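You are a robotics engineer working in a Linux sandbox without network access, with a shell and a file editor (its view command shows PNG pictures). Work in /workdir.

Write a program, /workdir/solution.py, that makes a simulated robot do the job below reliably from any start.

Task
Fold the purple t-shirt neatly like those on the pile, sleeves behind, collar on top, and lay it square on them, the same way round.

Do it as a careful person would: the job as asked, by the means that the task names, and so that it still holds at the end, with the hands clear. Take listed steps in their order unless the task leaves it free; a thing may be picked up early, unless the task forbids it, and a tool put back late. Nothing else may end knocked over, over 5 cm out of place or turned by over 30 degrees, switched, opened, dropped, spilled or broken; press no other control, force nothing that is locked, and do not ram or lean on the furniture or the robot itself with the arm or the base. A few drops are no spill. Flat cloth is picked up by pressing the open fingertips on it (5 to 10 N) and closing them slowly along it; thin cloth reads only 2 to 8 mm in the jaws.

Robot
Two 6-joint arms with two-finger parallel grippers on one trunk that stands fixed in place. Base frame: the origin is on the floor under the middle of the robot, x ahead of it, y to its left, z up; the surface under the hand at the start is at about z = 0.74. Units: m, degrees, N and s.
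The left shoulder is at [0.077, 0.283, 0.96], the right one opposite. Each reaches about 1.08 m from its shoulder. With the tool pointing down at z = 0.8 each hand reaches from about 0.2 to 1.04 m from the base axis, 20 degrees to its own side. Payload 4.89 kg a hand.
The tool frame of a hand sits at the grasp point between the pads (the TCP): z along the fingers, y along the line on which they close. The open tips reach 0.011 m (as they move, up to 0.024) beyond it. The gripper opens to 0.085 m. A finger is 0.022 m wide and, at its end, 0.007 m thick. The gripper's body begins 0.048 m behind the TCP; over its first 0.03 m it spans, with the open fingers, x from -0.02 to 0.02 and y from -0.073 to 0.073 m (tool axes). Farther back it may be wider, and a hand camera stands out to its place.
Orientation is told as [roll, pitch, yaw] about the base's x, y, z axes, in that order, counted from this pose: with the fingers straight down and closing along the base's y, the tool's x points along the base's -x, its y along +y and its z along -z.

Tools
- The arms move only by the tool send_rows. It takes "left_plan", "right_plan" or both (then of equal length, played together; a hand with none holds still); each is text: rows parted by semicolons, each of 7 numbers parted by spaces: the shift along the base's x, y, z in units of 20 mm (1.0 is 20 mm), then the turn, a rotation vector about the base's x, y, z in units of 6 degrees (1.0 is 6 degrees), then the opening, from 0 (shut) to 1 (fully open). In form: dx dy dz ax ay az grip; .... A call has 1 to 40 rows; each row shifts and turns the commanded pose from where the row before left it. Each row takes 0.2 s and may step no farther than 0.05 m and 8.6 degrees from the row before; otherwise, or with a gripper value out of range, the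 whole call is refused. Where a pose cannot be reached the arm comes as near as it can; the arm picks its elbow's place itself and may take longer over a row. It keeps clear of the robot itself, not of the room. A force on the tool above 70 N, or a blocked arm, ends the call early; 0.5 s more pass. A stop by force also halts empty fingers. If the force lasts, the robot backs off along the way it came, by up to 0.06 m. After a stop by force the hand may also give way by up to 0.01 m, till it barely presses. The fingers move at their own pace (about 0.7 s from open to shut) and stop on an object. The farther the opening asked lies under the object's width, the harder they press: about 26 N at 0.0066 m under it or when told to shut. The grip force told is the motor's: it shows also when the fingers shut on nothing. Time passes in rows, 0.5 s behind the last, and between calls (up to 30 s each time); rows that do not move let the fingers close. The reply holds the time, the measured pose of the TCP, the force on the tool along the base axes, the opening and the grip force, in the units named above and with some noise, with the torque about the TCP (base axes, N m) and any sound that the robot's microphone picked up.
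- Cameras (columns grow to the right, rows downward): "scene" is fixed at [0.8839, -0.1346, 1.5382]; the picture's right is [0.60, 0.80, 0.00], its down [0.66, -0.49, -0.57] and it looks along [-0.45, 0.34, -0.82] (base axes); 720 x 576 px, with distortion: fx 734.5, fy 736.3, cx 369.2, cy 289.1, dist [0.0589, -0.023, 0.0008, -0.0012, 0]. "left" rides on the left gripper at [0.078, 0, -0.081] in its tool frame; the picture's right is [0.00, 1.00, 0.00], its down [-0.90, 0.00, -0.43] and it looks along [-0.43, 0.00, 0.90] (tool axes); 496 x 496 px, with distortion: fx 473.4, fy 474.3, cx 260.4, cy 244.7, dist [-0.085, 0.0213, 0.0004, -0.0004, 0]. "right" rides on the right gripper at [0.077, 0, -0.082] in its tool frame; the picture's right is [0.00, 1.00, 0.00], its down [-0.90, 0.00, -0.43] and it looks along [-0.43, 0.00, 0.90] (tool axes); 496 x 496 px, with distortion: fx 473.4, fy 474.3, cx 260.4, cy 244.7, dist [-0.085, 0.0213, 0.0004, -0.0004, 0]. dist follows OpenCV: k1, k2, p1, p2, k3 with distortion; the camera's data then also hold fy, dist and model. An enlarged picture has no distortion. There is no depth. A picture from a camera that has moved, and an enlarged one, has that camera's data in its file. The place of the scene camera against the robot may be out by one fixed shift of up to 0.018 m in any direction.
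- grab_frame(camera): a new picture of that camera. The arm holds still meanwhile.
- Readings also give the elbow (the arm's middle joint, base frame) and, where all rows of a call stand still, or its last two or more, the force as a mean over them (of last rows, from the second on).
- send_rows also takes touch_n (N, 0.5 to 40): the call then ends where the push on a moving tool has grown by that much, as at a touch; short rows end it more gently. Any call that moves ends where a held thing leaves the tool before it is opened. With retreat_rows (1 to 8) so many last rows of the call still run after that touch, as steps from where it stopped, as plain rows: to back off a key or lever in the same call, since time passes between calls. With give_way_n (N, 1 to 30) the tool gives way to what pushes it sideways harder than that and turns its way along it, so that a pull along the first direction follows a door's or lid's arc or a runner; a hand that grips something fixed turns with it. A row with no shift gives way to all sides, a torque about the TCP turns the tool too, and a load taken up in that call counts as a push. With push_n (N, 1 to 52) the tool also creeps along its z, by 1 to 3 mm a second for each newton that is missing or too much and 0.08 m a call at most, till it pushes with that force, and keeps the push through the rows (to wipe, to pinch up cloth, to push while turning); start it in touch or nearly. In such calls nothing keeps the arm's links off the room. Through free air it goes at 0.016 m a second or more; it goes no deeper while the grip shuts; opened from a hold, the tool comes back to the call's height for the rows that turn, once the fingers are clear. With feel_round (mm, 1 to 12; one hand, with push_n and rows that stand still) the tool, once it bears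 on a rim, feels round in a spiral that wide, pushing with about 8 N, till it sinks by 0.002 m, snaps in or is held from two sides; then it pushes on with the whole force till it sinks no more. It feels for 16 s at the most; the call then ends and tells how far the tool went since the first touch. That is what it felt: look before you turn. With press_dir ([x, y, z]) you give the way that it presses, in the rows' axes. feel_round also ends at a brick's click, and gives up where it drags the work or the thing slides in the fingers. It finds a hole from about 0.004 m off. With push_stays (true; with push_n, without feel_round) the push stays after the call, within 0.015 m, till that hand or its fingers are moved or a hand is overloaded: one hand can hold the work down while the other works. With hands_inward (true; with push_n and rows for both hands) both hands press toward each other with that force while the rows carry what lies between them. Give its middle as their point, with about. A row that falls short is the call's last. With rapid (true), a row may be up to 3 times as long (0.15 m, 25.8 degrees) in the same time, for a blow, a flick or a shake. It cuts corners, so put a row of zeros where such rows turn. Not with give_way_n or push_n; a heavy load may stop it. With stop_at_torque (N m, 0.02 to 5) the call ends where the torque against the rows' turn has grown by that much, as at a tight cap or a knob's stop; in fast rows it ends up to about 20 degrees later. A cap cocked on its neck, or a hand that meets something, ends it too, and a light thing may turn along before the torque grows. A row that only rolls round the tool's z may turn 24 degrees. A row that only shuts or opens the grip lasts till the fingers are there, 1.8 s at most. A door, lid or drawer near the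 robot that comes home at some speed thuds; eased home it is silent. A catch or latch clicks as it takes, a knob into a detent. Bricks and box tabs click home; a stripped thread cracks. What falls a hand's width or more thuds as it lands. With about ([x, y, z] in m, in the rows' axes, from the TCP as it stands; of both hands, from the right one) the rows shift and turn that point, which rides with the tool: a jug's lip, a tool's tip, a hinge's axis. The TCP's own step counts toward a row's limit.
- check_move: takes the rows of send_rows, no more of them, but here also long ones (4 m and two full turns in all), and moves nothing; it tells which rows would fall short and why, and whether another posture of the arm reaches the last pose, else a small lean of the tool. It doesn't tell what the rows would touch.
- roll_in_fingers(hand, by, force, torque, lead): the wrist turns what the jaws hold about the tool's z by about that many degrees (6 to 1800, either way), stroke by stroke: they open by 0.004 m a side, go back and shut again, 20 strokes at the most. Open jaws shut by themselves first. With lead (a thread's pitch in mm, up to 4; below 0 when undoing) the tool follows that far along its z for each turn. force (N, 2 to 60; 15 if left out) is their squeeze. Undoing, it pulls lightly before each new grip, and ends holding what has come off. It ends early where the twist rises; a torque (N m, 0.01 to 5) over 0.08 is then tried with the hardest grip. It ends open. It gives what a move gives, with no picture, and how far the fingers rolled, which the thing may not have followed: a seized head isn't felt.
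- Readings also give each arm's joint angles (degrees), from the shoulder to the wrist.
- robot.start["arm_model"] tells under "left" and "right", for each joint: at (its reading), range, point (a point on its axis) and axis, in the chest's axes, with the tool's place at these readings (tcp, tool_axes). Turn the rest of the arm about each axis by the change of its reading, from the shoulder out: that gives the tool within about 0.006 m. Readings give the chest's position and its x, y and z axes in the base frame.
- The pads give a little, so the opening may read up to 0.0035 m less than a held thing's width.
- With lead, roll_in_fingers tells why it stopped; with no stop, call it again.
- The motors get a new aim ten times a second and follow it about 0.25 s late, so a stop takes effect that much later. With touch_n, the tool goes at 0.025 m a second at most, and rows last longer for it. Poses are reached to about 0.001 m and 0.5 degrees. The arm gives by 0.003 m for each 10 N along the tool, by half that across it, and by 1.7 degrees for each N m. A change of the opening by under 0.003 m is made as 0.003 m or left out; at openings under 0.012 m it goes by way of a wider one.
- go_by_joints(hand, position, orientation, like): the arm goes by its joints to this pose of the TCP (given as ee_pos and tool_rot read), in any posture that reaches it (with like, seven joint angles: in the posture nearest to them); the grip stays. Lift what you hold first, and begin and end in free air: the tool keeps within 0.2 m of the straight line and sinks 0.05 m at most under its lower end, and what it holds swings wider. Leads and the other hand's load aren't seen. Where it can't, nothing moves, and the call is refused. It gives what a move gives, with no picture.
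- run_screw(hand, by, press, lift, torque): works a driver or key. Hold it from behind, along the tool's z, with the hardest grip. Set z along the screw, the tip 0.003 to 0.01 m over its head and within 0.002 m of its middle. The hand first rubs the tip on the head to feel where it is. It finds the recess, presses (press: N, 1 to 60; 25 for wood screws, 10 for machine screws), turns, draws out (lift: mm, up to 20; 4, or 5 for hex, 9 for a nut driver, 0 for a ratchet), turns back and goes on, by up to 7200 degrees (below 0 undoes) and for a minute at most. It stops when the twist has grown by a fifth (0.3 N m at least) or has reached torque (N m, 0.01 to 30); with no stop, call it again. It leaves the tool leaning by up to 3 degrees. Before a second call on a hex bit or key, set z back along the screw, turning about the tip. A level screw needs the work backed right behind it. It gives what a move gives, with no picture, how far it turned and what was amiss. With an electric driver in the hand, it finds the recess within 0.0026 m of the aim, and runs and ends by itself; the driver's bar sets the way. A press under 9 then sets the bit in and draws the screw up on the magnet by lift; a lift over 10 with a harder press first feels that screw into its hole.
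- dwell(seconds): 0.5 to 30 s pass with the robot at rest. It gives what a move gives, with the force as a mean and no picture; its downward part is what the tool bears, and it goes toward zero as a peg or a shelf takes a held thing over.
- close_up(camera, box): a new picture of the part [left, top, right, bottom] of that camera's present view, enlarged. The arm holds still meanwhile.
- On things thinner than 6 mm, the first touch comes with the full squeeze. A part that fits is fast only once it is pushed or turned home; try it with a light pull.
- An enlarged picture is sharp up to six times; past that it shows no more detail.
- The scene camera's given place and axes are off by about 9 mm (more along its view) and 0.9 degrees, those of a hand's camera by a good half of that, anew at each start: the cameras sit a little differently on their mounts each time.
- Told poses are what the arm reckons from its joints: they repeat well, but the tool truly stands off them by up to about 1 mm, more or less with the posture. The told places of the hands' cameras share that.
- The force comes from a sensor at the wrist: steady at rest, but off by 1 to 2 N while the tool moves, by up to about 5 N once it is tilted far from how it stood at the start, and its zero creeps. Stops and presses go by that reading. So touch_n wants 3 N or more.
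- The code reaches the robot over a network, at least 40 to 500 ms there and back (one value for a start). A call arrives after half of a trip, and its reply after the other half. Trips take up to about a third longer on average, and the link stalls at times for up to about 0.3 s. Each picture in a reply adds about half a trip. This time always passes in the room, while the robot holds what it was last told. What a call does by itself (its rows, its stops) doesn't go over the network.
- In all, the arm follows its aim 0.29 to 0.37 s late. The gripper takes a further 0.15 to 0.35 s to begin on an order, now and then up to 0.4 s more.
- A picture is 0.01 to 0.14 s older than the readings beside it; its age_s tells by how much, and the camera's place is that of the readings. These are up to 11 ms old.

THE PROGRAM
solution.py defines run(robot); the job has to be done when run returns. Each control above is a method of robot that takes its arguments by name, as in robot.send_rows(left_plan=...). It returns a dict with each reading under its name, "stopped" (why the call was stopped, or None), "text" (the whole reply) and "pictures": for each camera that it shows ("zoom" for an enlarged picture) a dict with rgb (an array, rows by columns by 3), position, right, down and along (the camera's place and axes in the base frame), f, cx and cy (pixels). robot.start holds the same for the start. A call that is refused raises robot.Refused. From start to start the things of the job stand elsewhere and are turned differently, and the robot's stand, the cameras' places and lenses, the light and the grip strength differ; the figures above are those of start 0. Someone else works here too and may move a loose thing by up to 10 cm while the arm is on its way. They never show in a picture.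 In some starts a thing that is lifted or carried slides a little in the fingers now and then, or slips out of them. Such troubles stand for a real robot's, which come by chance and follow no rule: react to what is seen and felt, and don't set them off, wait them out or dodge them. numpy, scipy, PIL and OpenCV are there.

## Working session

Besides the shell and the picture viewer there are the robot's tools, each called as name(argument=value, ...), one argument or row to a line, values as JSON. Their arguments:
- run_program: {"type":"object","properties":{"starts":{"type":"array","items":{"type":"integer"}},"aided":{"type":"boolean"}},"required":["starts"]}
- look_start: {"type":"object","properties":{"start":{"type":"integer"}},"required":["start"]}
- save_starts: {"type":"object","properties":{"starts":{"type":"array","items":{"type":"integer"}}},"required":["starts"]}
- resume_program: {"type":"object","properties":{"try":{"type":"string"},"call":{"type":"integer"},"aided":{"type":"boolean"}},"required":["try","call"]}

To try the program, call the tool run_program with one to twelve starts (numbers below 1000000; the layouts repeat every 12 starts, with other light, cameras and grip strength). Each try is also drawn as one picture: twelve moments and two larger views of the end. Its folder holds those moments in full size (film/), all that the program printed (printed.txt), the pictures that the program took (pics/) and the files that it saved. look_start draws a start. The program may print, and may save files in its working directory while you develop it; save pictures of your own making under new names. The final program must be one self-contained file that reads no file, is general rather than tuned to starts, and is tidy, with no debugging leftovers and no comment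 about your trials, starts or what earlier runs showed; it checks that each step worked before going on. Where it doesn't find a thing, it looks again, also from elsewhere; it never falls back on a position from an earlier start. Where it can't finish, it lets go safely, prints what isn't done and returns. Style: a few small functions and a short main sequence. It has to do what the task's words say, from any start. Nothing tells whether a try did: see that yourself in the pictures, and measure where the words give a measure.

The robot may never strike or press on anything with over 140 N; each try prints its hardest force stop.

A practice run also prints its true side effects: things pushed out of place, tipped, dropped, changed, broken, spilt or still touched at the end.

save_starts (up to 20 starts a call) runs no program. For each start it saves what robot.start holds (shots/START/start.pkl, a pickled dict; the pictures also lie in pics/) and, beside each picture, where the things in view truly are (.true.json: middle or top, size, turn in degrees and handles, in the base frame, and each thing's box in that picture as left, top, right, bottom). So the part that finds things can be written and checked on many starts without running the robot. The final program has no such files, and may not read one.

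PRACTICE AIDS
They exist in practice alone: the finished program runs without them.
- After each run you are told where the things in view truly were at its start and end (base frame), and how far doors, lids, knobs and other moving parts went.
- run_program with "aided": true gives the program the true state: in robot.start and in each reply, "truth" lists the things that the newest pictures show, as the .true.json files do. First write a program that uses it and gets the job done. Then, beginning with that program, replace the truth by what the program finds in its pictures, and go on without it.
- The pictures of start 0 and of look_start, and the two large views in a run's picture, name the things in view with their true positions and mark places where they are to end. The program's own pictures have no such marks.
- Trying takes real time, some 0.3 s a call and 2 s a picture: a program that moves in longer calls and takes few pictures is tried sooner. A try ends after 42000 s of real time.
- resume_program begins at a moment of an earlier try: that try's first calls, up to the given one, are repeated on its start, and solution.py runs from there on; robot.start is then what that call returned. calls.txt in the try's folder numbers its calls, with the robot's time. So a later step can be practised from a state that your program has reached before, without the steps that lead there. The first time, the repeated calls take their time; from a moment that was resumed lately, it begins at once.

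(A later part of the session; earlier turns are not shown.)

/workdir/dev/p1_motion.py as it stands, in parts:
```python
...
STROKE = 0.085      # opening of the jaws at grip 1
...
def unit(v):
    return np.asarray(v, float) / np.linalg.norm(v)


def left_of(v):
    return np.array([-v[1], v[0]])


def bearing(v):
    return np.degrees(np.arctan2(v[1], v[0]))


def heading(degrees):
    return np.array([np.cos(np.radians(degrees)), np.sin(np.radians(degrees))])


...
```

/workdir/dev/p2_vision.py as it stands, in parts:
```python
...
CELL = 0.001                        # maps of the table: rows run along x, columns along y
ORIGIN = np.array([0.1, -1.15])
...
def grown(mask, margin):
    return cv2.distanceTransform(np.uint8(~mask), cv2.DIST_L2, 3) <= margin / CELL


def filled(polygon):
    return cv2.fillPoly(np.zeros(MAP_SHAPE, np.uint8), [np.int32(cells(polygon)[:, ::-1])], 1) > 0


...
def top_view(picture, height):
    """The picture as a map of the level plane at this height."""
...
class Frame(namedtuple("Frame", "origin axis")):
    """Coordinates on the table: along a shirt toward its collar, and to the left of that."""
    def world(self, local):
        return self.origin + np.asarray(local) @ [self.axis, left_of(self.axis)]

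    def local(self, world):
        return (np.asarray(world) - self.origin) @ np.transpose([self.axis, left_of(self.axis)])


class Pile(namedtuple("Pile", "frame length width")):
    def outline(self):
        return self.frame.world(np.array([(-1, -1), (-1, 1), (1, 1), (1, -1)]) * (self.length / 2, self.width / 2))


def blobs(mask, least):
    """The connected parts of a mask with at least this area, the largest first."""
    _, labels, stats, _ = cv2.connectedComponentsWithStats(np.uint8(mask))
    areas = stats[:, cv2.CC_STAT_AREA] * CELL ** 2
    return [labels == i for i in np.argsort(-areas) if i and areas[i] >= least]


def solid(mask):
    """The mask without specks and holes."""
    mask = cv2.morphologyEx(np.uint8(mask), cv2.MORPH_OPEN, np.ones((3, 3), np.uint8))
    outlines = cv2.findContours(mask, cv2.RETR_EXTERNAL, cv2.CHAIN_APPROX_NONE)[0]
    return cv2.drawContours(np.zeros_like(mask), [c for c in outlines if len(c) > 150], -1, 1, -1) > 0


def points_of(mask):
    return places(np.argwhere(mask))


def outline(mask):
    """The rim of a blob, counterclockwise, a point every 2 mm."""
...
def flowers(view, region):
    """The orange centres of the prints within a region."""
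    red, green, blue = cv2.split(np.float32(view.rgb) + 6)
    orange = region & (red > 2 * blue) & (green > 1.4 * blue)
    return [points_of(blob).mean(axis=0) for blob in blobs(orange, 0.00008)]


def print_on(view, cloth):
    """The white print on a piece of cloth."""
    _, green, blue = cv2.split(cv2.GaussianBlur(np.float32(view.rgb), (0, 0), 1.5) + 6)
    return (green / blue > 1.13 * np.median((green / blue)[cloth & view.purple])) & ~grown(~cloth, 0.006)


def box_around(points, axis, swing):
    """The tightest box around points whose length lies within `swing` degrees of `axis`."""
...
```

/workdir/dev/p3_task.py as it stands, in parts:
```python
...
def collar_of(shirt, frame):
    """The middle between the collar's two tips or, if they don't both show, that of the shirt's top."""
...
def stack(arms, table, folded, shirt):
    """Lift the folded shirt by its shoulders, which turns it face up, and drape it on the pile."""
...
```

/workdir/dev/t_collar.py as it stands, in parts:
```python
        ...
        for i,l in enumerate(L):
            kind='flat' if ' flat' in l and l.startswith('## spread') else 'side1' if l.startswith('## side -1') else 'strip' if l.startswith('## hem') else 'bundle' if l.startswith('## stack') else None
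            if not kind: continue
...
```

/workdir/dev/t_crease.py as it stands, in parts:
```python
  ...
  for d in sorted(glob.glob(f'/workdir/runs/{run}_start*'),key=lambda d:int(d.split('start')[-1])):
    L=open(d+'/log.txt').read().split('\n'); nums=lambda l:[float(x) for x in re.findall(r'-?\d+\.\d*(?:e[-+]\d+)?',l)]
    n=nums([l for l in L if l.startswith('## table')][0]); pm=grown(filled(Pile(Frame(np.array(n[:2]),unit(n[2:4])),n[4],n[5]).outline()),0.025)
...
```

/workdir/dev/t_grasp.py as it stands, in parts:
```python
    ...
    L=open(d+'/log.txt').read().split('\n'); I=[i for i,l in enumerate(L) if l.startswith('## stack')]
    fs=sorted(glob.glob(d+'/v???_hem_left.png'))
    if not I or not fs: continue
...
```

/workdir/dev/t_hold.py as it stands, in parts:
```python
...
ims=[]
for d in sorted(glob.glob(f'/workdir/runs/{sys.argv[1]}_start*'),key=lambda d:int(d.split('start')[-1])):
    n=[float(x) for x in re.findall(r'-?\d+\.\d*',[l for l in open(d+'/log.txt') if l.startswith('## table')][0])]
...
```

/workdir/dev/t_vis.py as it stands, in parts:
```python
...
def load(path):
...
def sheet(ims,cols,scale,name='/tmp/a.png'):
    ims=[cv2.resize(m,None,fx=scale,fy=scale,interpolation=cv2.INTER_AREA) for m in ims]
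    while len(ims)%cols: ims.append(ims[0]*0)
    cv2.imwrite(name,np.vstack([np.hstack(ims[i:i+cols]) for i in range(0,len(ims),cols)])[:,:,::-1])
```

```bash
cd /workdir/dev; cat t_vis.py | head -40; cat > t_check.py <<'EOF'
"""t_check.py RUNS: what a final check can see"""
exec(open('/workdir/dev/t_vis.py').read()); import re
def petals(pic,z,pile):
    v=top_view(pic,z); cl=solid(v.purple); m=flowers(v,grown(filled(pile.outline()),0.08)&cl)
    if not m: return 0,v
    near=grown(filled([m[0]]),0.052)
    return (print_on(v,cl&grown(filled(pile.outline()),0.03))&near).sum(),v
for run in sys.argv[1].split(','):
  for d in sorted(glob.glob(f'/workdir/runs/{run}_start*'),key=lambda d:int(d.split('start')[-1])):
    fs=sorted(glob.glob(d+'/v???_done_right.png')); L=open(d+'/log.txt').read()
    fin=re.findall(r'## final \[(.*?)\]',L)
    if len(fs)<2 or not fin: continue
    line=[l for l in L.split('\n') if l.startswith('## table')][0]
    n=[float(x) for x in re.findall(r'-?\d+\.\d*',line)]
    pile=Pile(Frame(np.array(n[:2]),unit(n[2:4])),n[4],n[5]); top=n[6]; al,ac,rise=map(float,fin[0].split())
    ref=load(sorted(glob.glob(d+'/v???_hem_right.png'))[-1][:-4]); P=load(fs[1][:-4])
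    a0,_=petals(ref,top,pile); a1,_=petals(P,top+rise,pile)
    v=top_view(P,top+0.02); cloth=max(blobs(solid(v.purple),0.001),key=lambda b:np.sum(b&filled(pile.outline())))
    box,l,w=box_around(points_of(cloth)[::5],pile.frame.axis,12); loc=pile.frame.local(points_of(cloth))
    T=max((t for f in glob.glob(d+'/v0??_init_*.json') for t in (json.load(open(f)).get('truth') or []) if t['name']=='folded purple t-shirt'),key=lambda t:t['centre'][2])
    print(run,d[-3:],'area %d %d %.2f | rise %2d flower %3d %3d | box %d %d fill %.2f turn %4.1f | ext'%(a0,a1,a1/a0,rise*1000,al*1000,ac*1000,l*1000,w*1000,cloth.sum()*1e-6/l/w,bearing(box.axis)-bearing(pile.frame.axis)),(loc.min(0)*1000).round(),(loc.max(0)*1000).round(),'collar',(pile.frame.local(collar_of(cloth,pile.frame))*1000).round(),'| axis err %.1f'%(bearing(pile.frame.axis)-T['yaw']-90),(pile.frame.local(T['centre'][:2])*1000).round())
EOF
python3 t_check.py 019,020,022
```

```text
import glob, json, sys, time
exec(open('p1_motion.py').read()+open('p2_vision.py').read())
def load(path):
    d=json.load(open(path+'.json')); d={k:(np.array(v,float) if isinstance(v,list) and k!='truth' else v) for k,v in d.items()}
    d['rgb']=cv2.imread(path+'.png')[:,:,::-1].copy()
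    if 'hand_pose' in d: d['free']=finger_mask(d,d['hand_pose'],d['width']); return corrected(d,d['error'])
    A=axes(d); zt=0.9025*A[2]-0.43*A[1]; yt=A[0]; xt=np.cross(yt,zt)
    tcp=d['position']-0.078*xt+0.081*zt
    class R: start={'left_ee_pos':tcp,'left_tool_rot':Rotation.from_matrix(np.column_stack([-xt,yt,-zt])).as_euler('xyz',degrees=True)}
    d['free']=finger_mask(d,Arms(R).at('left'),0.085)
    return d
def crop(im,mask,size=600):
    c=np.argwhere(mask); c=((c.min(0)+c.max(0))//2)
    im=np.pad(im,((size,size),(size,size),(0,0))); return im[c[0]+size//2:c[0]+size*3//2,c[1]+size//2:c[1]+size*3//2]
def pt(p): return tuple(int(v) for v in cells(p)[::-1])
def sheet(ims,cols,scale,name='/tmp/a.png'):
    ims=[cv2.resize(m,None,fx=scale,fy=scale,interpolation=cv2.INTER_AREA) for m in ims]
    while len(ims)%cols: ims.append(ims[0]*0)
    cv2.imwrite(name,np.vstack([np.hstack(ims[i:i+cols]) for i in range(0,len(ims),cols)])[:,:,::-1])Traceback (most recent call last):
  File "/workdir/dev/t_check.py", line 21, in <module>
    print(run,d[-3:],'area %d %d %.2f | rise %2d flower %3d %3d | box %d %d fill %.2f turn %4.1f | ext'%(a0,a1,a1/a0,rise*1000,al*1000,ac*1000,l*1000,w*1000,cloth.sum()*1e-6/l/w,bearing(box.axis)-bearing(pile.frame.axis)),(loc.min(0)*1000).round(),(loc.max(0)*1000).round(),'collar',(pile.frame.local(collar_of(cloth,pile.frame))*1000).round(),'| axis err %.1f'%(bearing(pile.frame.axis)-T['yaw']-90),(pile.frame.local(T['centre'][:2])*1000).round())
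                                                                                                                                                                                                                                                                                                             ^^^^^^^^^
NameError: name 'collar_of' is not defined
```

```bash
cd /workdir/dev; sed -i "s/^exec(open('p1_motion.py').read()+open('p2_vision.py').read())/exec(open('p1_motion.py').read()+open('p2_vision.py').read()+open('p3_task.py').read()); note=lambda *a:None/" t_vis.py; python3 t_check.py 019,020,022; python3 t_done.py 020
```

```text
019 204 area 5194 4536 0.87 | rise 43 flower -44   3 | box 206 182 fill 1.00 turn -5.0 | ext [-108.  -95.] [110. 102.] collar [107.   9.] | axis err -1.5 [ 4. -2.]
019 206 area 5156 4616 0.90 | rise 30 flower -45  10 | box 211 176 fill 0.99 turn  0.0 | ext [-116.  -87.] [106.  94.] collar [105.   1.] | axis err -0.8 [ 4. -1.]
019 207 area 5305 4721 0.89 | rise 42 flower -38   0 | box 204 188 fill 0.98 turn  6.0 | ext [-103. -111.] [108.  96.] collar [90. -7.] | axis err -0.4 [ 1. -2.]
019 208 area 5219 4671 0.89 | rise 28 flower -35   9 | box 210 186 fill 0.97 turn  0.5 | ext [-105.  -95.] [115.  96.] collar [108.   9.] | axis err -1.3 [ 4. -0.]
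019 209 area 5150 4206 0.82 | rise 43 flower -43  11 | box 215 187 fill 0.98 turn  2.0 | ext [-119.  -95.] [108. 103.] collar [106.  -1.] | axis err -0.4 [ 3. -0.]
019 211 area 5297 4931 0.93 | rise 39 flower -35  22 | box 211 183 fill 0.98 turn -6.5 | ext [-115.  -90.] [118. 107.] collar [112.   6.] | axis err 0.4 [6. 1.]
019 212 area 5241 4616 0.88 | rise 26 flower -41  14 | box 212 194 fill 0.98 turn  0.0 | ext [-111. -101.] [111. 100.] collar [110.   2.] | axis err 0.6 [ 4. -2.]
019 213 area 5242 4697 0.90 | rise 42 flower -49  13 | box 210 187 fill 0.98 turn  0.0 | ext [-114.  -95.] [107.  98.] collar [106.   3.] | axis err -0.3 [ 3. -3.]
019 214 area 5199 4745 0.91 | rise 33 flower -36  16 | box 209 193 fill 0.98 turn  0.5 | ext [-111. -104.] [107.  97.] collar [106.  -1.] | axis err -0.6 [ 5. -1.]
019 215 area 5227 4689 0.90 | rise 40 flower -43  27 | box 212 184 fill 0.97 turn -9.5 | ext [-123.  -99.] [111. 114.] collar [108.   2.] | axis err 0.0 [ 4. -1.]
020 216 area 5203 4701 0.90 | rise 43 flower -42 -21 | box 203 205 fill 0.94 turn -1.0 | ext [-102. -115.] [108. 101.] collar [90. -5.] | axis err 1.1 [ 6. -1.]
020 218 area 5181 4748 0.92 | rise 41 flower -19  20 | box 219 180 fill 0.99 turn -1.0 | ext [-117.  -91.] [115.  97.] collar [109.  42.] | axis err -1.3 [ 6. -2.]
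020 219 area 5183 4809 0.93 | rise 33 flower -26  18 | box 208 192 fill 0.98 turn -0.5 | ext [-102. -105.] [115.  96.] collar [113.  22.] | axis err 1.3 [ 4. -3.]
020 220 area 5248 4668 0.89 | rise 42 flower -21   9 | box 212 177 fill 1.00 turn  1.0 | ext [-103.  -97.] [121.  89.] collar [117.  21.] | axis err -0.1 [ 3. -1.]
020 221 area 5143 4329 0.84 | rise 45 flower -33   2 | box 205 182 fill 0.97 turn -0.5 | ext [-104.  -88.] [112. 103.] collar [92. 12.] | axis err 0.3 [ 5. -3.]
020 222 area 5225 4579 0.88 | rise 39 flower -16  19 | box 213 178 fill 0.97 turn -4.5 | ext [-106.  -88.] [118. 107.] collar [99.  2.] | axis err -0.1 [ 3. -3.]
020 223 area 5158 4851 0.94 | rise 40 flower -21   8 | box 213 179 fill 0.98 turn  1.5 | ext [-103.  -99.] [122.  87.] collar [117.  13.] | axis err 0.2 [ 3. -3.]
020 224 area 5160 4416 0.86 | rise 43 flower -16   0 | box 210 180 fill 0.99 turn  3.5 | ext [ -98. -106.] [123.  88.] collar [119.  13.] | axis err 0.3 [ 4. -2.]
020 225 area 5212 4913 0.94 | rise 33 flower -33  15 | box 207 194 fill 0.99 turn  0.0 | ext [-103. -111.] [114.  92.] collar [111.  21.] | axis err 0.2 [ 2. -0.]
020 226 area 5183 4750 0.92 | rise 36 flower -26  -3 | box 219 183 fill 0.98 turn  2.0 | ext [-103. -108.] [126.  86.] collar [122.  13.] | axis err -0.4 [ 3. -2.]
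020 227 area 5219 4468 0.86 | rise 38 flower -35  11 | box 205 182 fill 0.99 turn  0.0 | ext [-106. -101.] [106.  88.] collar [89. -0.] | axis err -0.7 [4. 0.]
022 228 area 5058 4590 0.91 | rise 33 flower -38  -2 | box 201 183 fill 0.99 turn -3.0 | ext [-104.  -99.] [108.  98.] collar [103.   9.] | axis err 0.1 [ 4. -1.]
022 229 area 5172 3901 0.75 | rise 51 flower -47 -13 | box 197 196 fill 0.97 turn  0.0 | ext [-105. -108.] [103.  97.] collar [102.   1.] | axis err -1.2 [ 7. -2.]
022 230 area 5168 4797 0.93 | rise 32 flower -21   7 | box 218 176 fill 1.00 turn -2.5 | ext [-110.  -90.] [123.  98.] collar [120.  -8.] | axis err -0.8 [ 3. -2.]
022 231 area 5207 4620 0.89 | rise 34 flower -31   5 | box 211 194 fill 1.00 turn -2.5 | ext [-106.  -95.] [112. 109.] collar [94. -6.] | axis err -0.6 [ 3. -2.]
022 232 area 5268 4339 0.82 | rise 36 flower -22  16 | box 223 208 fill 0.97 turn -1.5 | ext [-114. -103.] [122. 115.] collar [102. -17.] | axis err -0.5 [ 3. -2.]
022 233 area 5238 4162 0.79 | rise 45 flower -32   8 | box 214 190 fill 0.99 turn -5.0 | ext [-114. -100.] [108. 112.] collar [107.   0.] | axis err 0.2 [ 5. -3.]
022 234 area 5263 4678 0.89 | rise 35 flower -24   3 | box 217 180 fill 1.00 turn  0.5 | ext [-109.  -95.] [121.  90.] collar [119.   0.] | axis err 0.9 [ 3. -3.]
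022 236 area 5171 4591 0.89 | rise 36 flower -22   2 | box 223 195 fill 0.98 turn -0.5 | ext [-112.  -97.] [124. 107.] collar [121. -13.] | axis err 0.8 [ 5. -2.]
022 238 area 5281 4843 0.92 | rise 37 flower -23   1 | box 216 187 fill 0.99 turn -1.5 | ext [-105.  -96.] [123.  95.] collar [122.   0.] | axis err -0.2 [ 6. -2.]
022 239 area 5224 3953 0.76 | rise 35 flower -20  -8 | box 229 182 fill 0.93 turn -3.0 | ext [-128.  -86.] [114. 111.] collar [109. -21.] | axis err -0.1 [5. 0.]
```

View /tmp/a.png

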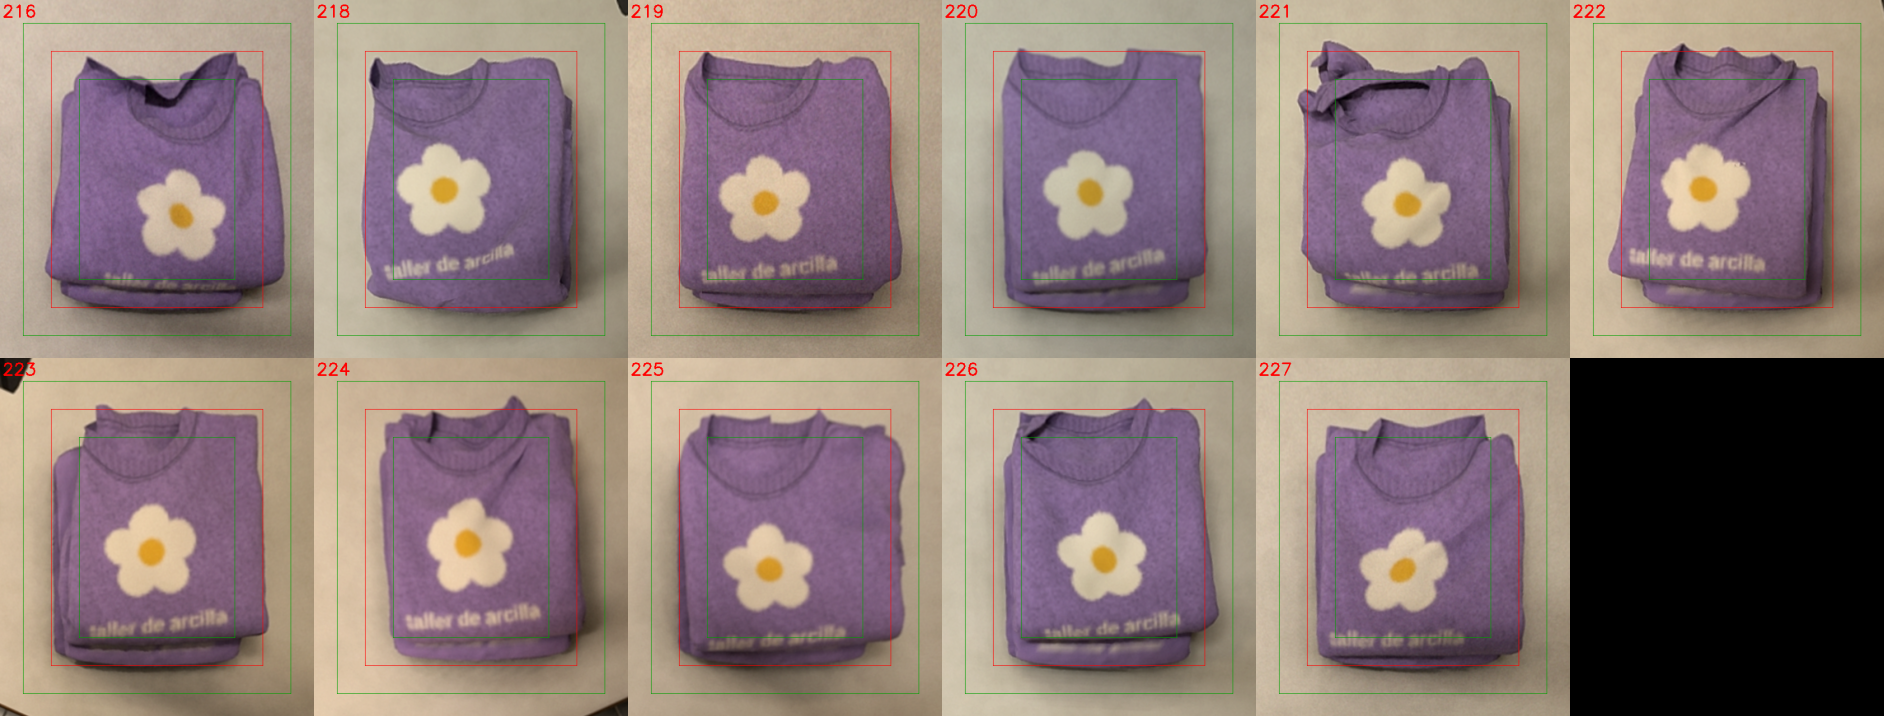

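```bash
cd /workdir/dev; cat > t_bite.py <<'EOF'
"""t_bite.py RUN: bundle pictures with the finger places of the collar pinch"""
exec(open('/workdir/dev/t_vis.py').read()); import re
ims=[]
for d in sorted(glob.glob(f'/workdir/runs/{sys.argv[1]}_start*'),key=lambda d:int(d.split('start')[-1])):
    L=open(d+'/log.txt').read(); st=[l for l in L.split('\n') if l.startswith('## stack')]
    fs=sorted(glob.glob(d+'/v???_hem_left.png'))
    if not st or not fs: continue
    n=[float(x) for x in re.findall(r'-?\d+\.\d*(?:e[-+]\d+)?',st[0].split('{')[1])]
    v=top_view(load(fs[0][:-4]),0.76); c0=(np.array(n[:2])+n[10:12])/2+(0.06,0)
    fr=Frame(c0,np.array([1.,0])); g=np.stack(np.meshgrid(np.arange(0.06,-0.13,-0.0004),np.arange(0.125,-0.125,-0.0004),indexing='ij'),-1)
    c=np.float32((fr.world(g)-ORIGIN)/CELL); im=cv2.remap(v.rgb,c[...,1],c[...,0],cv2.INTER_CUBIC)
    im=np.uint8(np.clip(np.float32(im)*(125/np.median(im[20:200,200:400].mean(2))),0,255))
    for p in (n[:7],n[10:17]):
        p=np.array(p); ax=unit(heading(p[3]+90)); half=p[6]*STROKE/2*np.cos(np.radians(26))
        for s in (1,-1):
            q=np.array([p[:2]+s*(half+a)*ax+b*left_of(ax) for a,b in((0,-.011),(0,.011),(.007,.011),(.007,-.011))])
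            q=fr.local(q); cv2.polylines(im,[np.int32(np.column_stack([(0.125-q[:,1]),(0.06-q[:,0])])/0.0004)],True,(255,255,0),1)
    cv2.putText(im,d.split('start')[-1]+' '+' '.join(x[:3] for x in re.findall(r'## layers \w+ \d+ ([\d.]+)',L)[:2]),(4,30),0,1,(255,0,0),2); ims.append(im)
sheet(ims,4,0.8)
EOF
python3 t_bite.py 022
```

```text
(no output)
```

View /tmp/a.png

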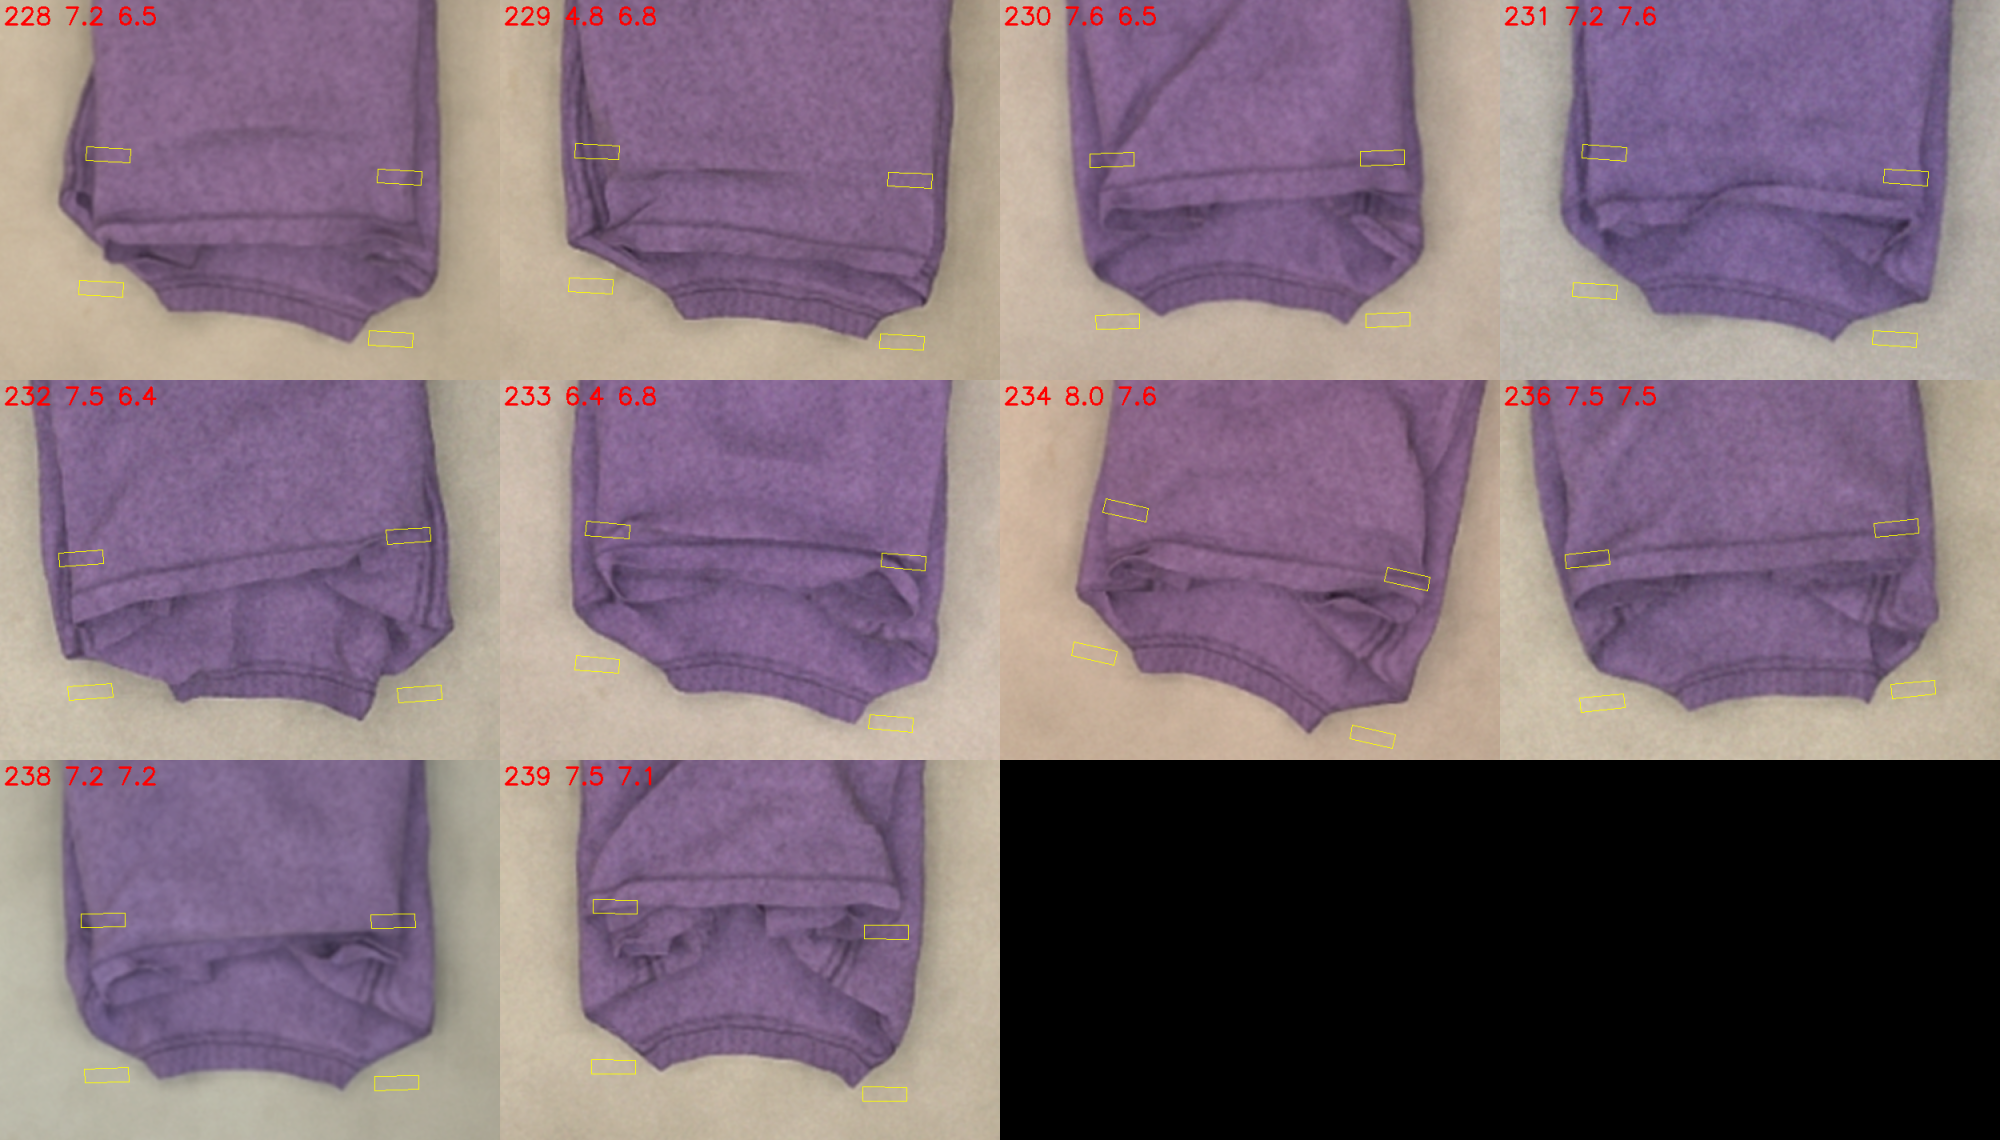

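```bash
cd /workdir/dev; grep -v "^\[[0-9]* v" ../runs/022_start237/log.txt | awk '/## spread 0/{p=1} p' | cut -c1-260 | head -24; grep "## spread" ../runs/022_start237/log.txt | cut -c1-200; python3 show.py 022 table,mishap,spread1,spread2,spread3,spread4 237 620 0.8 3
```

```text
## spread 0 [-] tips58 Hold(kind='tips', places=[([0.655 , 0.187]), ([ 0.745, -0.021])], run=Frame(origin=([0.388, 0.021 ]), axis=([0.529, 0.848 ])), flips=False)
[40 send14 t=63.3 real=123] l: [0.656, 0.188, 0.824] [0, 1, 23] F=[0.0, 0.1, -0.1] w=0.0378 r: [0.746, -0.021, 0.823] [0, 0, 23] F=[-0.2, -0.2, 0.1] w=0.0381 
[41 send2 t=64.7 real=149] l: [0.655, 0.188, 0.771] [0, 0, 23] F=[0.1, 0.2, 0.7] w=0.0381 r: [0.746, -0.022, 0.771] [0, 0, 24] F=[0.0, 0.2, -0.5] w=0.0381 
[42 send17 t=69.0 real=332] l: [0.656, 0.188, 0.769] [0, 0, 24] F=[0.5, -0.8, 6.2] w=0.0067 r: [0.746, -0.021, 0.769] [0, -1, 24] F=[-0.5, 1.3, 6.9] w=0.007 
[43 send15 t=70.6 real=395] l: [0.644, 0.186, 0.872] [0, 0, 25] F=[0.2, 0.4, -0.9] w=0.0 r: [0.738, -0.018, 0.872] [0, 0, 24] F=[-0.6, 0.3, -1.0] w=0.0038 stopped in row 4 (left hand): the held thing left the tool; the commanded pose is now the measured one
## mishap stopped in row 4 (left hand): the held thing left the tool; the commanded pose is now the measured one
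[44 send11 t=74.5 real=497] l: [0.42, 0.42, 1.155] [0, 0, 0] F=[0.5, 0.0, -0.4] w=0.0851 
[45 send28 t=81.1 real=702] r: [0.78, 0.208, 0.793] [7, -8, -1] F=[-0.3, 0.2, -0.6] w=0.0035 
[46 send3 t=83.2 real=774] l: [0.42, 0.42, 1.174] [0, 0, 0] F=[0.3, 0.2, -0.7] w=0.0432 r: [0.78, 0.208, 0.814] [7, -8, -1] F=[-0.7, 0.0, -1.1] w=0.0429 
[47 send21 t=88.2 real=794] r: [0.419, -0.42, 1.153] [0, 0, 0] F=[-0.4, 0.1, -0.3] w=0.0851 
[48 send2 t=90.1 real=799] l: [0.42, 0.42, 1.154] [0, 0, 0] F=[-0.4, 0.2, -0.1] w=0.0851 
[49 send6 t=92.4 real=803] l: [0.556, 0.211, 1.24] [0, 16, 0] F=[-0.1, 0.8, 0.3] w=0.0851 r: [0.42, -0.421, 1.154] [0, 0, 0] F=[-0.2, 0.1, -0.2] w=0.0851 
## spread 1 [-] tips58 Hold(kind='tips', places=[([0.766, 0.245]), ([0.463 , 0.111])], run=Frame(origin=([0.388, 0.021 ]), axis=([0.529, 0.848 ])), flips=False)
[52 send14 t=98.1 real=819] l: [0.766, 0.246, 0.825] [0, 0, -66] F=[-0.3, -0.2, -0.1] w=0.0384 r: [0.463, 0.112, 0.823] [0, 0, -66] F=[0.0, 0.1, -0.4] w=0.0381 
[53 send2 t=99.4 real=835] l: [0.766, 0.245, 0.772] [0, 0, -66] F=[-0.2, 0.3, -0.2] w=0.0384 r: [0.463, 0.112, 0.771] [0, 0, -66] F=[-0.4, 0.1, 0.2] w=0.0381 
[54 send17 t=103.7 real=995] l: [0.766, 0.244, 0.767] [0, 0, -66] F=[-2.0, 0.7, 8.1] w=0.007 r: [0.464, 0.112, 0.768] [1, 0, -66] F=[0.6, 1.6, 7.1] w=0.007 
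[55 send23 t=110.0 real=1347] l: [0.319, 0.207, 1.21] [0, 0, 58] F=[0.2, 0.3, -0.9] w=0.0038 r: [0.585, 0.038, 1.21] [0, 0, 58] F=[-1.5, 0.1, -1.1] w=0.0045 
[56 send1 t=112.0 real=1416] l: [0.302, 0.217, 1.212] [0, 0, 58] F=[1.7, -0.4, -0.6] w=0.0038 r: [0.603, 0.028, 1.212] [0, 0, 58] F=[-1.9, 1.6, -0.6] w=0.0045 stopped in row 1 (left hand): the force on the tool changed by as much as was asked; the commanded po
[57 send31 t=119.5 real=1769] l: [0.521, 0.567, 0.775] [0, 0, 58] F=[1.4, -0.9, 0.1] w=0.0038 r: [0.79, 0.348, 0.769] [-17, -56, 67] F=[-2.7, 3.0, 53.6] w=0.0038 
[58 send8 t=122.0 real=1859] l: [0.49, 0.595, 0.814] [0, 0, 58] F=[0.0, 0.1, -0.6] w=0.0259 r: [0.823, 0.326, 0.803] [-19, -57, 68] F=[-0.6, -0.3, -1.8] w=0.0253 
[59 send3 t=123.4 real=1862] l: [0.49, 0.594, 0.934] [0, 0, 58] F=[0.4, 0.0, -0.9] w=0.0259 r: [0.824, 0.325, 0.923] [-19, -57, 68] F=[-0.9, -0.1, -1.9] w=0.0253 
[60 send20 t=129.2 real=1875] l: [0.517, 0.303, 1.241] [0, 16, 0] F=[0.2, 0.6, -0.9] w=0.0851 r: [0.42, -0.419, 1.154] [0, 0, 0] F=[-0.4, -0.5, -0.4] w=0.0851 
## spread 2 [-] edge0 Hold(kind='edge', places=[([0.811, 0.223]), ([0.532, 0.298])], run=Frame(origin=([0.363, 0.211 ]), axis=([1., 0.])), flips=np.False_)
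[63 send18 t=134.9 real=1890] l: [0.813, 0.224, 0.824] [0, 0, -105] F=[0.4, 0.3, -0.3] w=0.0381 r: [0.532, 0.299, 0.823] [0, 0, -105] F=[-0.1, 0.1, -0.2] w=0.0384 
## spread 0 [-] tips58 Hold(kind='tips', places=[([0.655 , 0.187]), ([ 0.745, -0.021])], run=Frame(origin=([0.388, 0.021 ]), axis=([0.529, 0.848 ])), flips=False)
## spread 1 [-] tips58 Hold(kind='tips', places=[([0.766, 0.245]), ([0.463 , 0.111])], run=Frame(origin=([0.388, 0.021 ]), axis=([0.529, 0.848 ])), flips=False)
## spread 2 [-] edge0 Hold(kind='edge', places=[([0.811, 0.223]), ([0.532, 0.298])], run=Frame(origin=([0.363, 0.211 ]), axis=([1., 0.])), flips=np.False_)
## spread 3 [0.667 0.311 0.398 -165 UP] shoulders72 Hold(kind='shoulders', places=[([0.556, 0.255]), ([0.543, 0.054])], run=Frame(origin=([ 0.488, -0.019 ]), axis=([0.309, 0.951])), flips=False)
## spread 4 [0.684 0.194 0.393 100] tips58 Hold(kind='tips', places=[([0.746 , 0.413]), ([0.511, 0.149])], run=Frame(origin=([0.388, 0.021 ]), axis=([0.529, 0.848 ])), flips=False)
## spread 5 [0.694 0.227 0.357 50] tips58 Hold(kind='tips', places=[([0.507, 0.586]), ([0.451, 0.305])], run=Frame(origin=([0.388, 0.021 ]), axis=([0.529, 0.848 ])), flips=False)
```

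View /tmp/a.png

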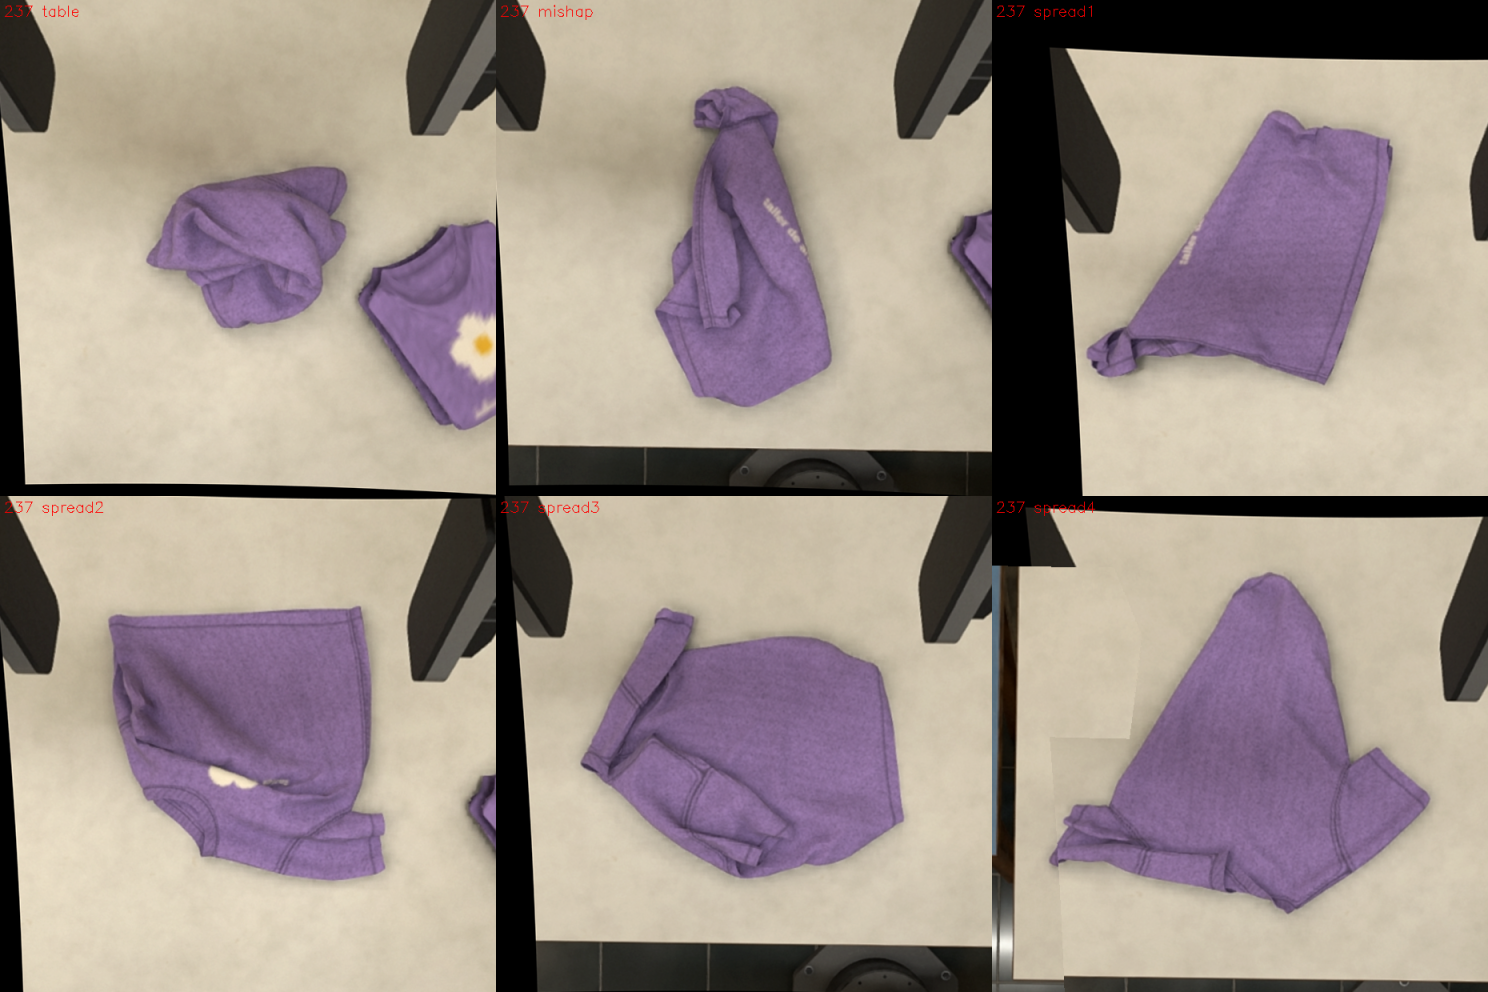

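```bash
cd /workdir/runs; python3 - <<'EOF'
import re,glob,numpy as np
for run in ('019','020','022'):
  for d in sorted(glob.glob(f'{run}_start*')):
    st=''
    for l in open(d+'/log.txt'):
        if l.startswith('##'): st=l[3:14].strip()
        for m in re.finditer(r'([lr]): \[(.*?)\] \[(.*?)\] F=\[(.*?)\]',l):
            F=np.array(eval(m[4])); r=np.array(eval(m[3])); p=np.array(eval(m[2]))
            tilt=np.degrees(np.arccos(np.cos(np.radians(r[0]))*np.cos(np.radians(r[1]))))
            if np.linalg.norm(F)>16 or (tilt>42 and p[2]<0.8): print(d,st,l.split(']')[0].split()[1],m[1],p,r,round(tilt),F)
EOF
```

```text
019_start205 spread 0 [- send20 r [0.834 0.289 0.771] [-14 -42  64] 44 [-2.5  1.4  5.8]
019_start205 spread 1 [- send23 r [0.869 0.263 0.767] [-22 -50  68] 53 [-2.5  1.7  4.7]
019_start205 spread 2 [- send25 r [0.878 0.254 0.774] [-28 -53  72] 58 [-1.5  6.2 16.1]
019_start205 spread 3 [0 send20 r [0.849 0.278 0.771] [-17 -44  65] 47 [-2.2  0.5  5.5]
019_start209 stack (40, send2 l [0.428 0.056 0.792] [-46  35  82] 55 [ 0.6  1.4 -0.6]
019_start209 stack (40, send14 l [0.458 0.054 0.766] [-47  36  81] 57 [-0.7 -0.4  9.7]
019_start209 stack (32, send2 l [0.41  0.052 0.788] [-37  36  90] 50 [ 0.1  1.2 -0.9]
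019_start209 stack (32, send14 l [0.44  0.054 0.768] [-37  36  90] 50 [-0.7 -1.1  7.1]
019_start209 stack (32, send2 l [0.396 0.05  0.788] [-37  36  92] 50 [ 0.4  1.4 -0.9]
019_start209 stack (32, send14 l [0.425 0.052 0.768] [-38  36  92] 50 [-0.9 -1.4  9. ]
020_start217 spread 1 [0 send21 r [0.814 0.322 0.771] [-38 -50  90] 60 [-0.5 -2.   8.7]
020_start221 stack (26, send2 l [0.476 0.117 0.785] [-31  38  70] 48 [-0.2  0.   0.5]
020_start221 stack (26, send31 l [0.505 0.102 0.764] [-32  38  70] 48 [-7.4 -3.8 19.9]
022_start229 spread 0 [- send30 r [0.831 0.307 0.773] [-23 -55  70] 58 [-1.6 -0.4 11.3]
022_start233 stack (26, send2 l [0.446 0.105 0.786] [-30  35  76] 45 [ 0.7 -1.   2.2]
022_start233 stack (26, send33 l [0.474 0.097 0.767] [-31  35  76] 45 [-1.6 -6.1 21.3]
022_start237 spread 1 [- send31 r [0.79  0.348 0.769] [-17 -56  67] 58 [-2.7  3.  53.6]
022_start237 spread 3 [0 send31 r [0.713 0.416 0.767] [-29 -52  86] 57 [-2.   4.1 16.4]
022_start237 spread 4 [0 send29 r [0.805 0.334 0.769] [-19 -56  69] 58 [ 0.5  2.8 10.3]
022_start237 spread 5 [0 send28 r [0.774 0.362 0.772] [-16 -56  66] 57 [-1.5  1.1  1.6]
```

```bash
cd /workdir/runs; grep -B3 "left the tool" 0*/log.txt | grep "send\|## spread\|## side\|## hem\|## stack" | cut -c1-250; grep -c "## missed" 0*/log.txt | grep -v ":0"; grep -h "## mishap" 01[579]*/log.txt 02*/log.txt | cut -c1-90 | sort | uniq -c
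```

```text
017_start196/log.txt-[39 send13 t=57.0 real=139] l: [0.556, 0.155, 0.825] [0, 0, 38] F=[0.0, 0.1, 0.6] w=0.0381 r: [0.697, -0.025, 0.824] [0, 0, 38] F=[-0.7, 0.0, -0.4] w=0.0381 
017_start196/log.txt-[40 send2 t=58.5 real=165] l: [0.556, 0.156, 0.771] [0, 0, 38] F=[-0.2, 0.1, 1.1] w=0.0381 r: [0.697, -0.025, 0.772] [0, 0, 38] F=[-0.2, 0.5, 0.6] w=0.0381 
017_start196/log.txt-[41 send14 t=62.1 real=332] l: [0.557, 0.155, 0.769] [0, 0, 39] F=[1.1, -1.2, 7.5] w=0.0072 r: [0.698, -0.024, 0.768] [0, 0, 39] F=[-1.4, 1.9, 6.0] w=0.0064 
017_start196/log.txt:[42 send13 t=63.8 real=409] l: [0.54, 0.15, 0.889] [0, 0, 40] F=[0.3, 0.3, -0.2] w=0.0 r: [0.683, -0.023, 0.889] [0, 0, 39] F=[-1.0, 0.5, -0.4] w=0.0061 stopped in row 4 (left hand): the held thing left the tool; the commanded po
020_start223/log.txt-[145 send2 t=299.1 real=4761] l: [0.582, 0.404, 0.771] [0, 0, 74] F=[0.1, -0.1, 0.1] w=0.038 r: [0.504, 0.139, 0.77] [0, 0, 73] F=[0.5, 0.0, 0.0] w=0.038 
020_start223/log.txt-[146 send17 t=303.3 real=4848] l: [0.596, 0.399, 0.766] [0, 0, 74] F=[-2.4, 0.3, 7.7] w=0.0052 r: [0.518, 0.135, 0.766] [0, 0, 74] F=[-1.4, 0.8, 7.2] w=0.006 
020_start223/log.txt-[147 send13 t=307.5 real=4943] l: [0.536, 0.227, 1.211] [0, 0, 90] F=[0.4, 0.0, -0.7] w=0.0031 r: [0.536, -0.035, 1.209] [0, 0, 90] F=[0.0, 0.6, -0.6] w=0.0065 
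020_start223/log.txt:[148 send2 t=310.0 real=4995] l: [0.536, 0.274, 1.213] [0, 0, 90] F=[0.2, -0.2, -0.9] w=0.0031 r: [0.536, -0.081, 1.213] [0, 0, 90] F=[0.6, 0.5, -0.5] w=0.0 stopped in row 2 (right hand): the held thing left the tool; the command
022_start237/log.txt-[40 send14 t=63.3 real=123] l: [0.656, 0.188, 0.824] [0, 1, 23] F=[0.0, 0.1, -0.1] w=0.0378 r: [0.746, -0.021, 0.823] [0, 0, 23] F=[-0.2, -0.2, 0.1] w=0.0381 
022_start237/log.txt-[41 send2 t=64.7 real=149] l: [0.655, 0.188, 0.771] [0, 0, 23] F=[0.1, 0.2, 0.7] w=0.0381 r: [0.746, -0.022, 0.771] [0, 0, 24] F=[0.0, 0.2, -0.5] w=0.0381 
022_start237/log.txt-[42 send17 t=69.0 real=332] l: [0.656, 0.188, 0.769] [0, 0, 24] F=[0.5, -0.8, 6.2] w=0.0067 r: [0.746, -0.021, 0.769] [0, -1, 24] F=[-0.5, 1.3, 6.9] w=0.007 
022_start237/log.txt:[43 send15 t=70.6 real=395] l: [0.644, 0.186, 0.872] [0, 0, 25] F=[0.2, 0.4, -0.9] w=0.0 r: [0.738, -0.018, 0.872] [0, 0, 24] F=[-0.6, 0.3, -1.0] w=0.0038 stopped in row 4 (left hand): the held thing left the tool; the commanded 
015_start183/log.txt:1
017_start192/log.txt:1
019_start204/log.txt:2
019_start207/log.txt:1
019_start214/log.txt:2
      1 ## mishap a fold is not neat
     12 ## mishap a hand fell short of its goal
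      1 ## mishap stopped in row 2 (right hand): the held thing left the tool; the commanded pose 
      2 ## mishap stopped in row 4 (left hand): the held thing left the tool; the commanded pose i
      1 ## mishap stopped in row 4 (right hand): the force on the tool passed its limit at 96 N (t
      1 ## mishap the cloth has slipped from the fingers
      2 ## mishap the fingers did not catch the cloth
      2 ## mishap the fingers did not take all layers
      4 ## mishap the shirt did not come to lie flat
      3 ## mishap the shirt does not lie smooth and square on the pile
      1 ## mishap the shirt hangs over the edge of the pile
```

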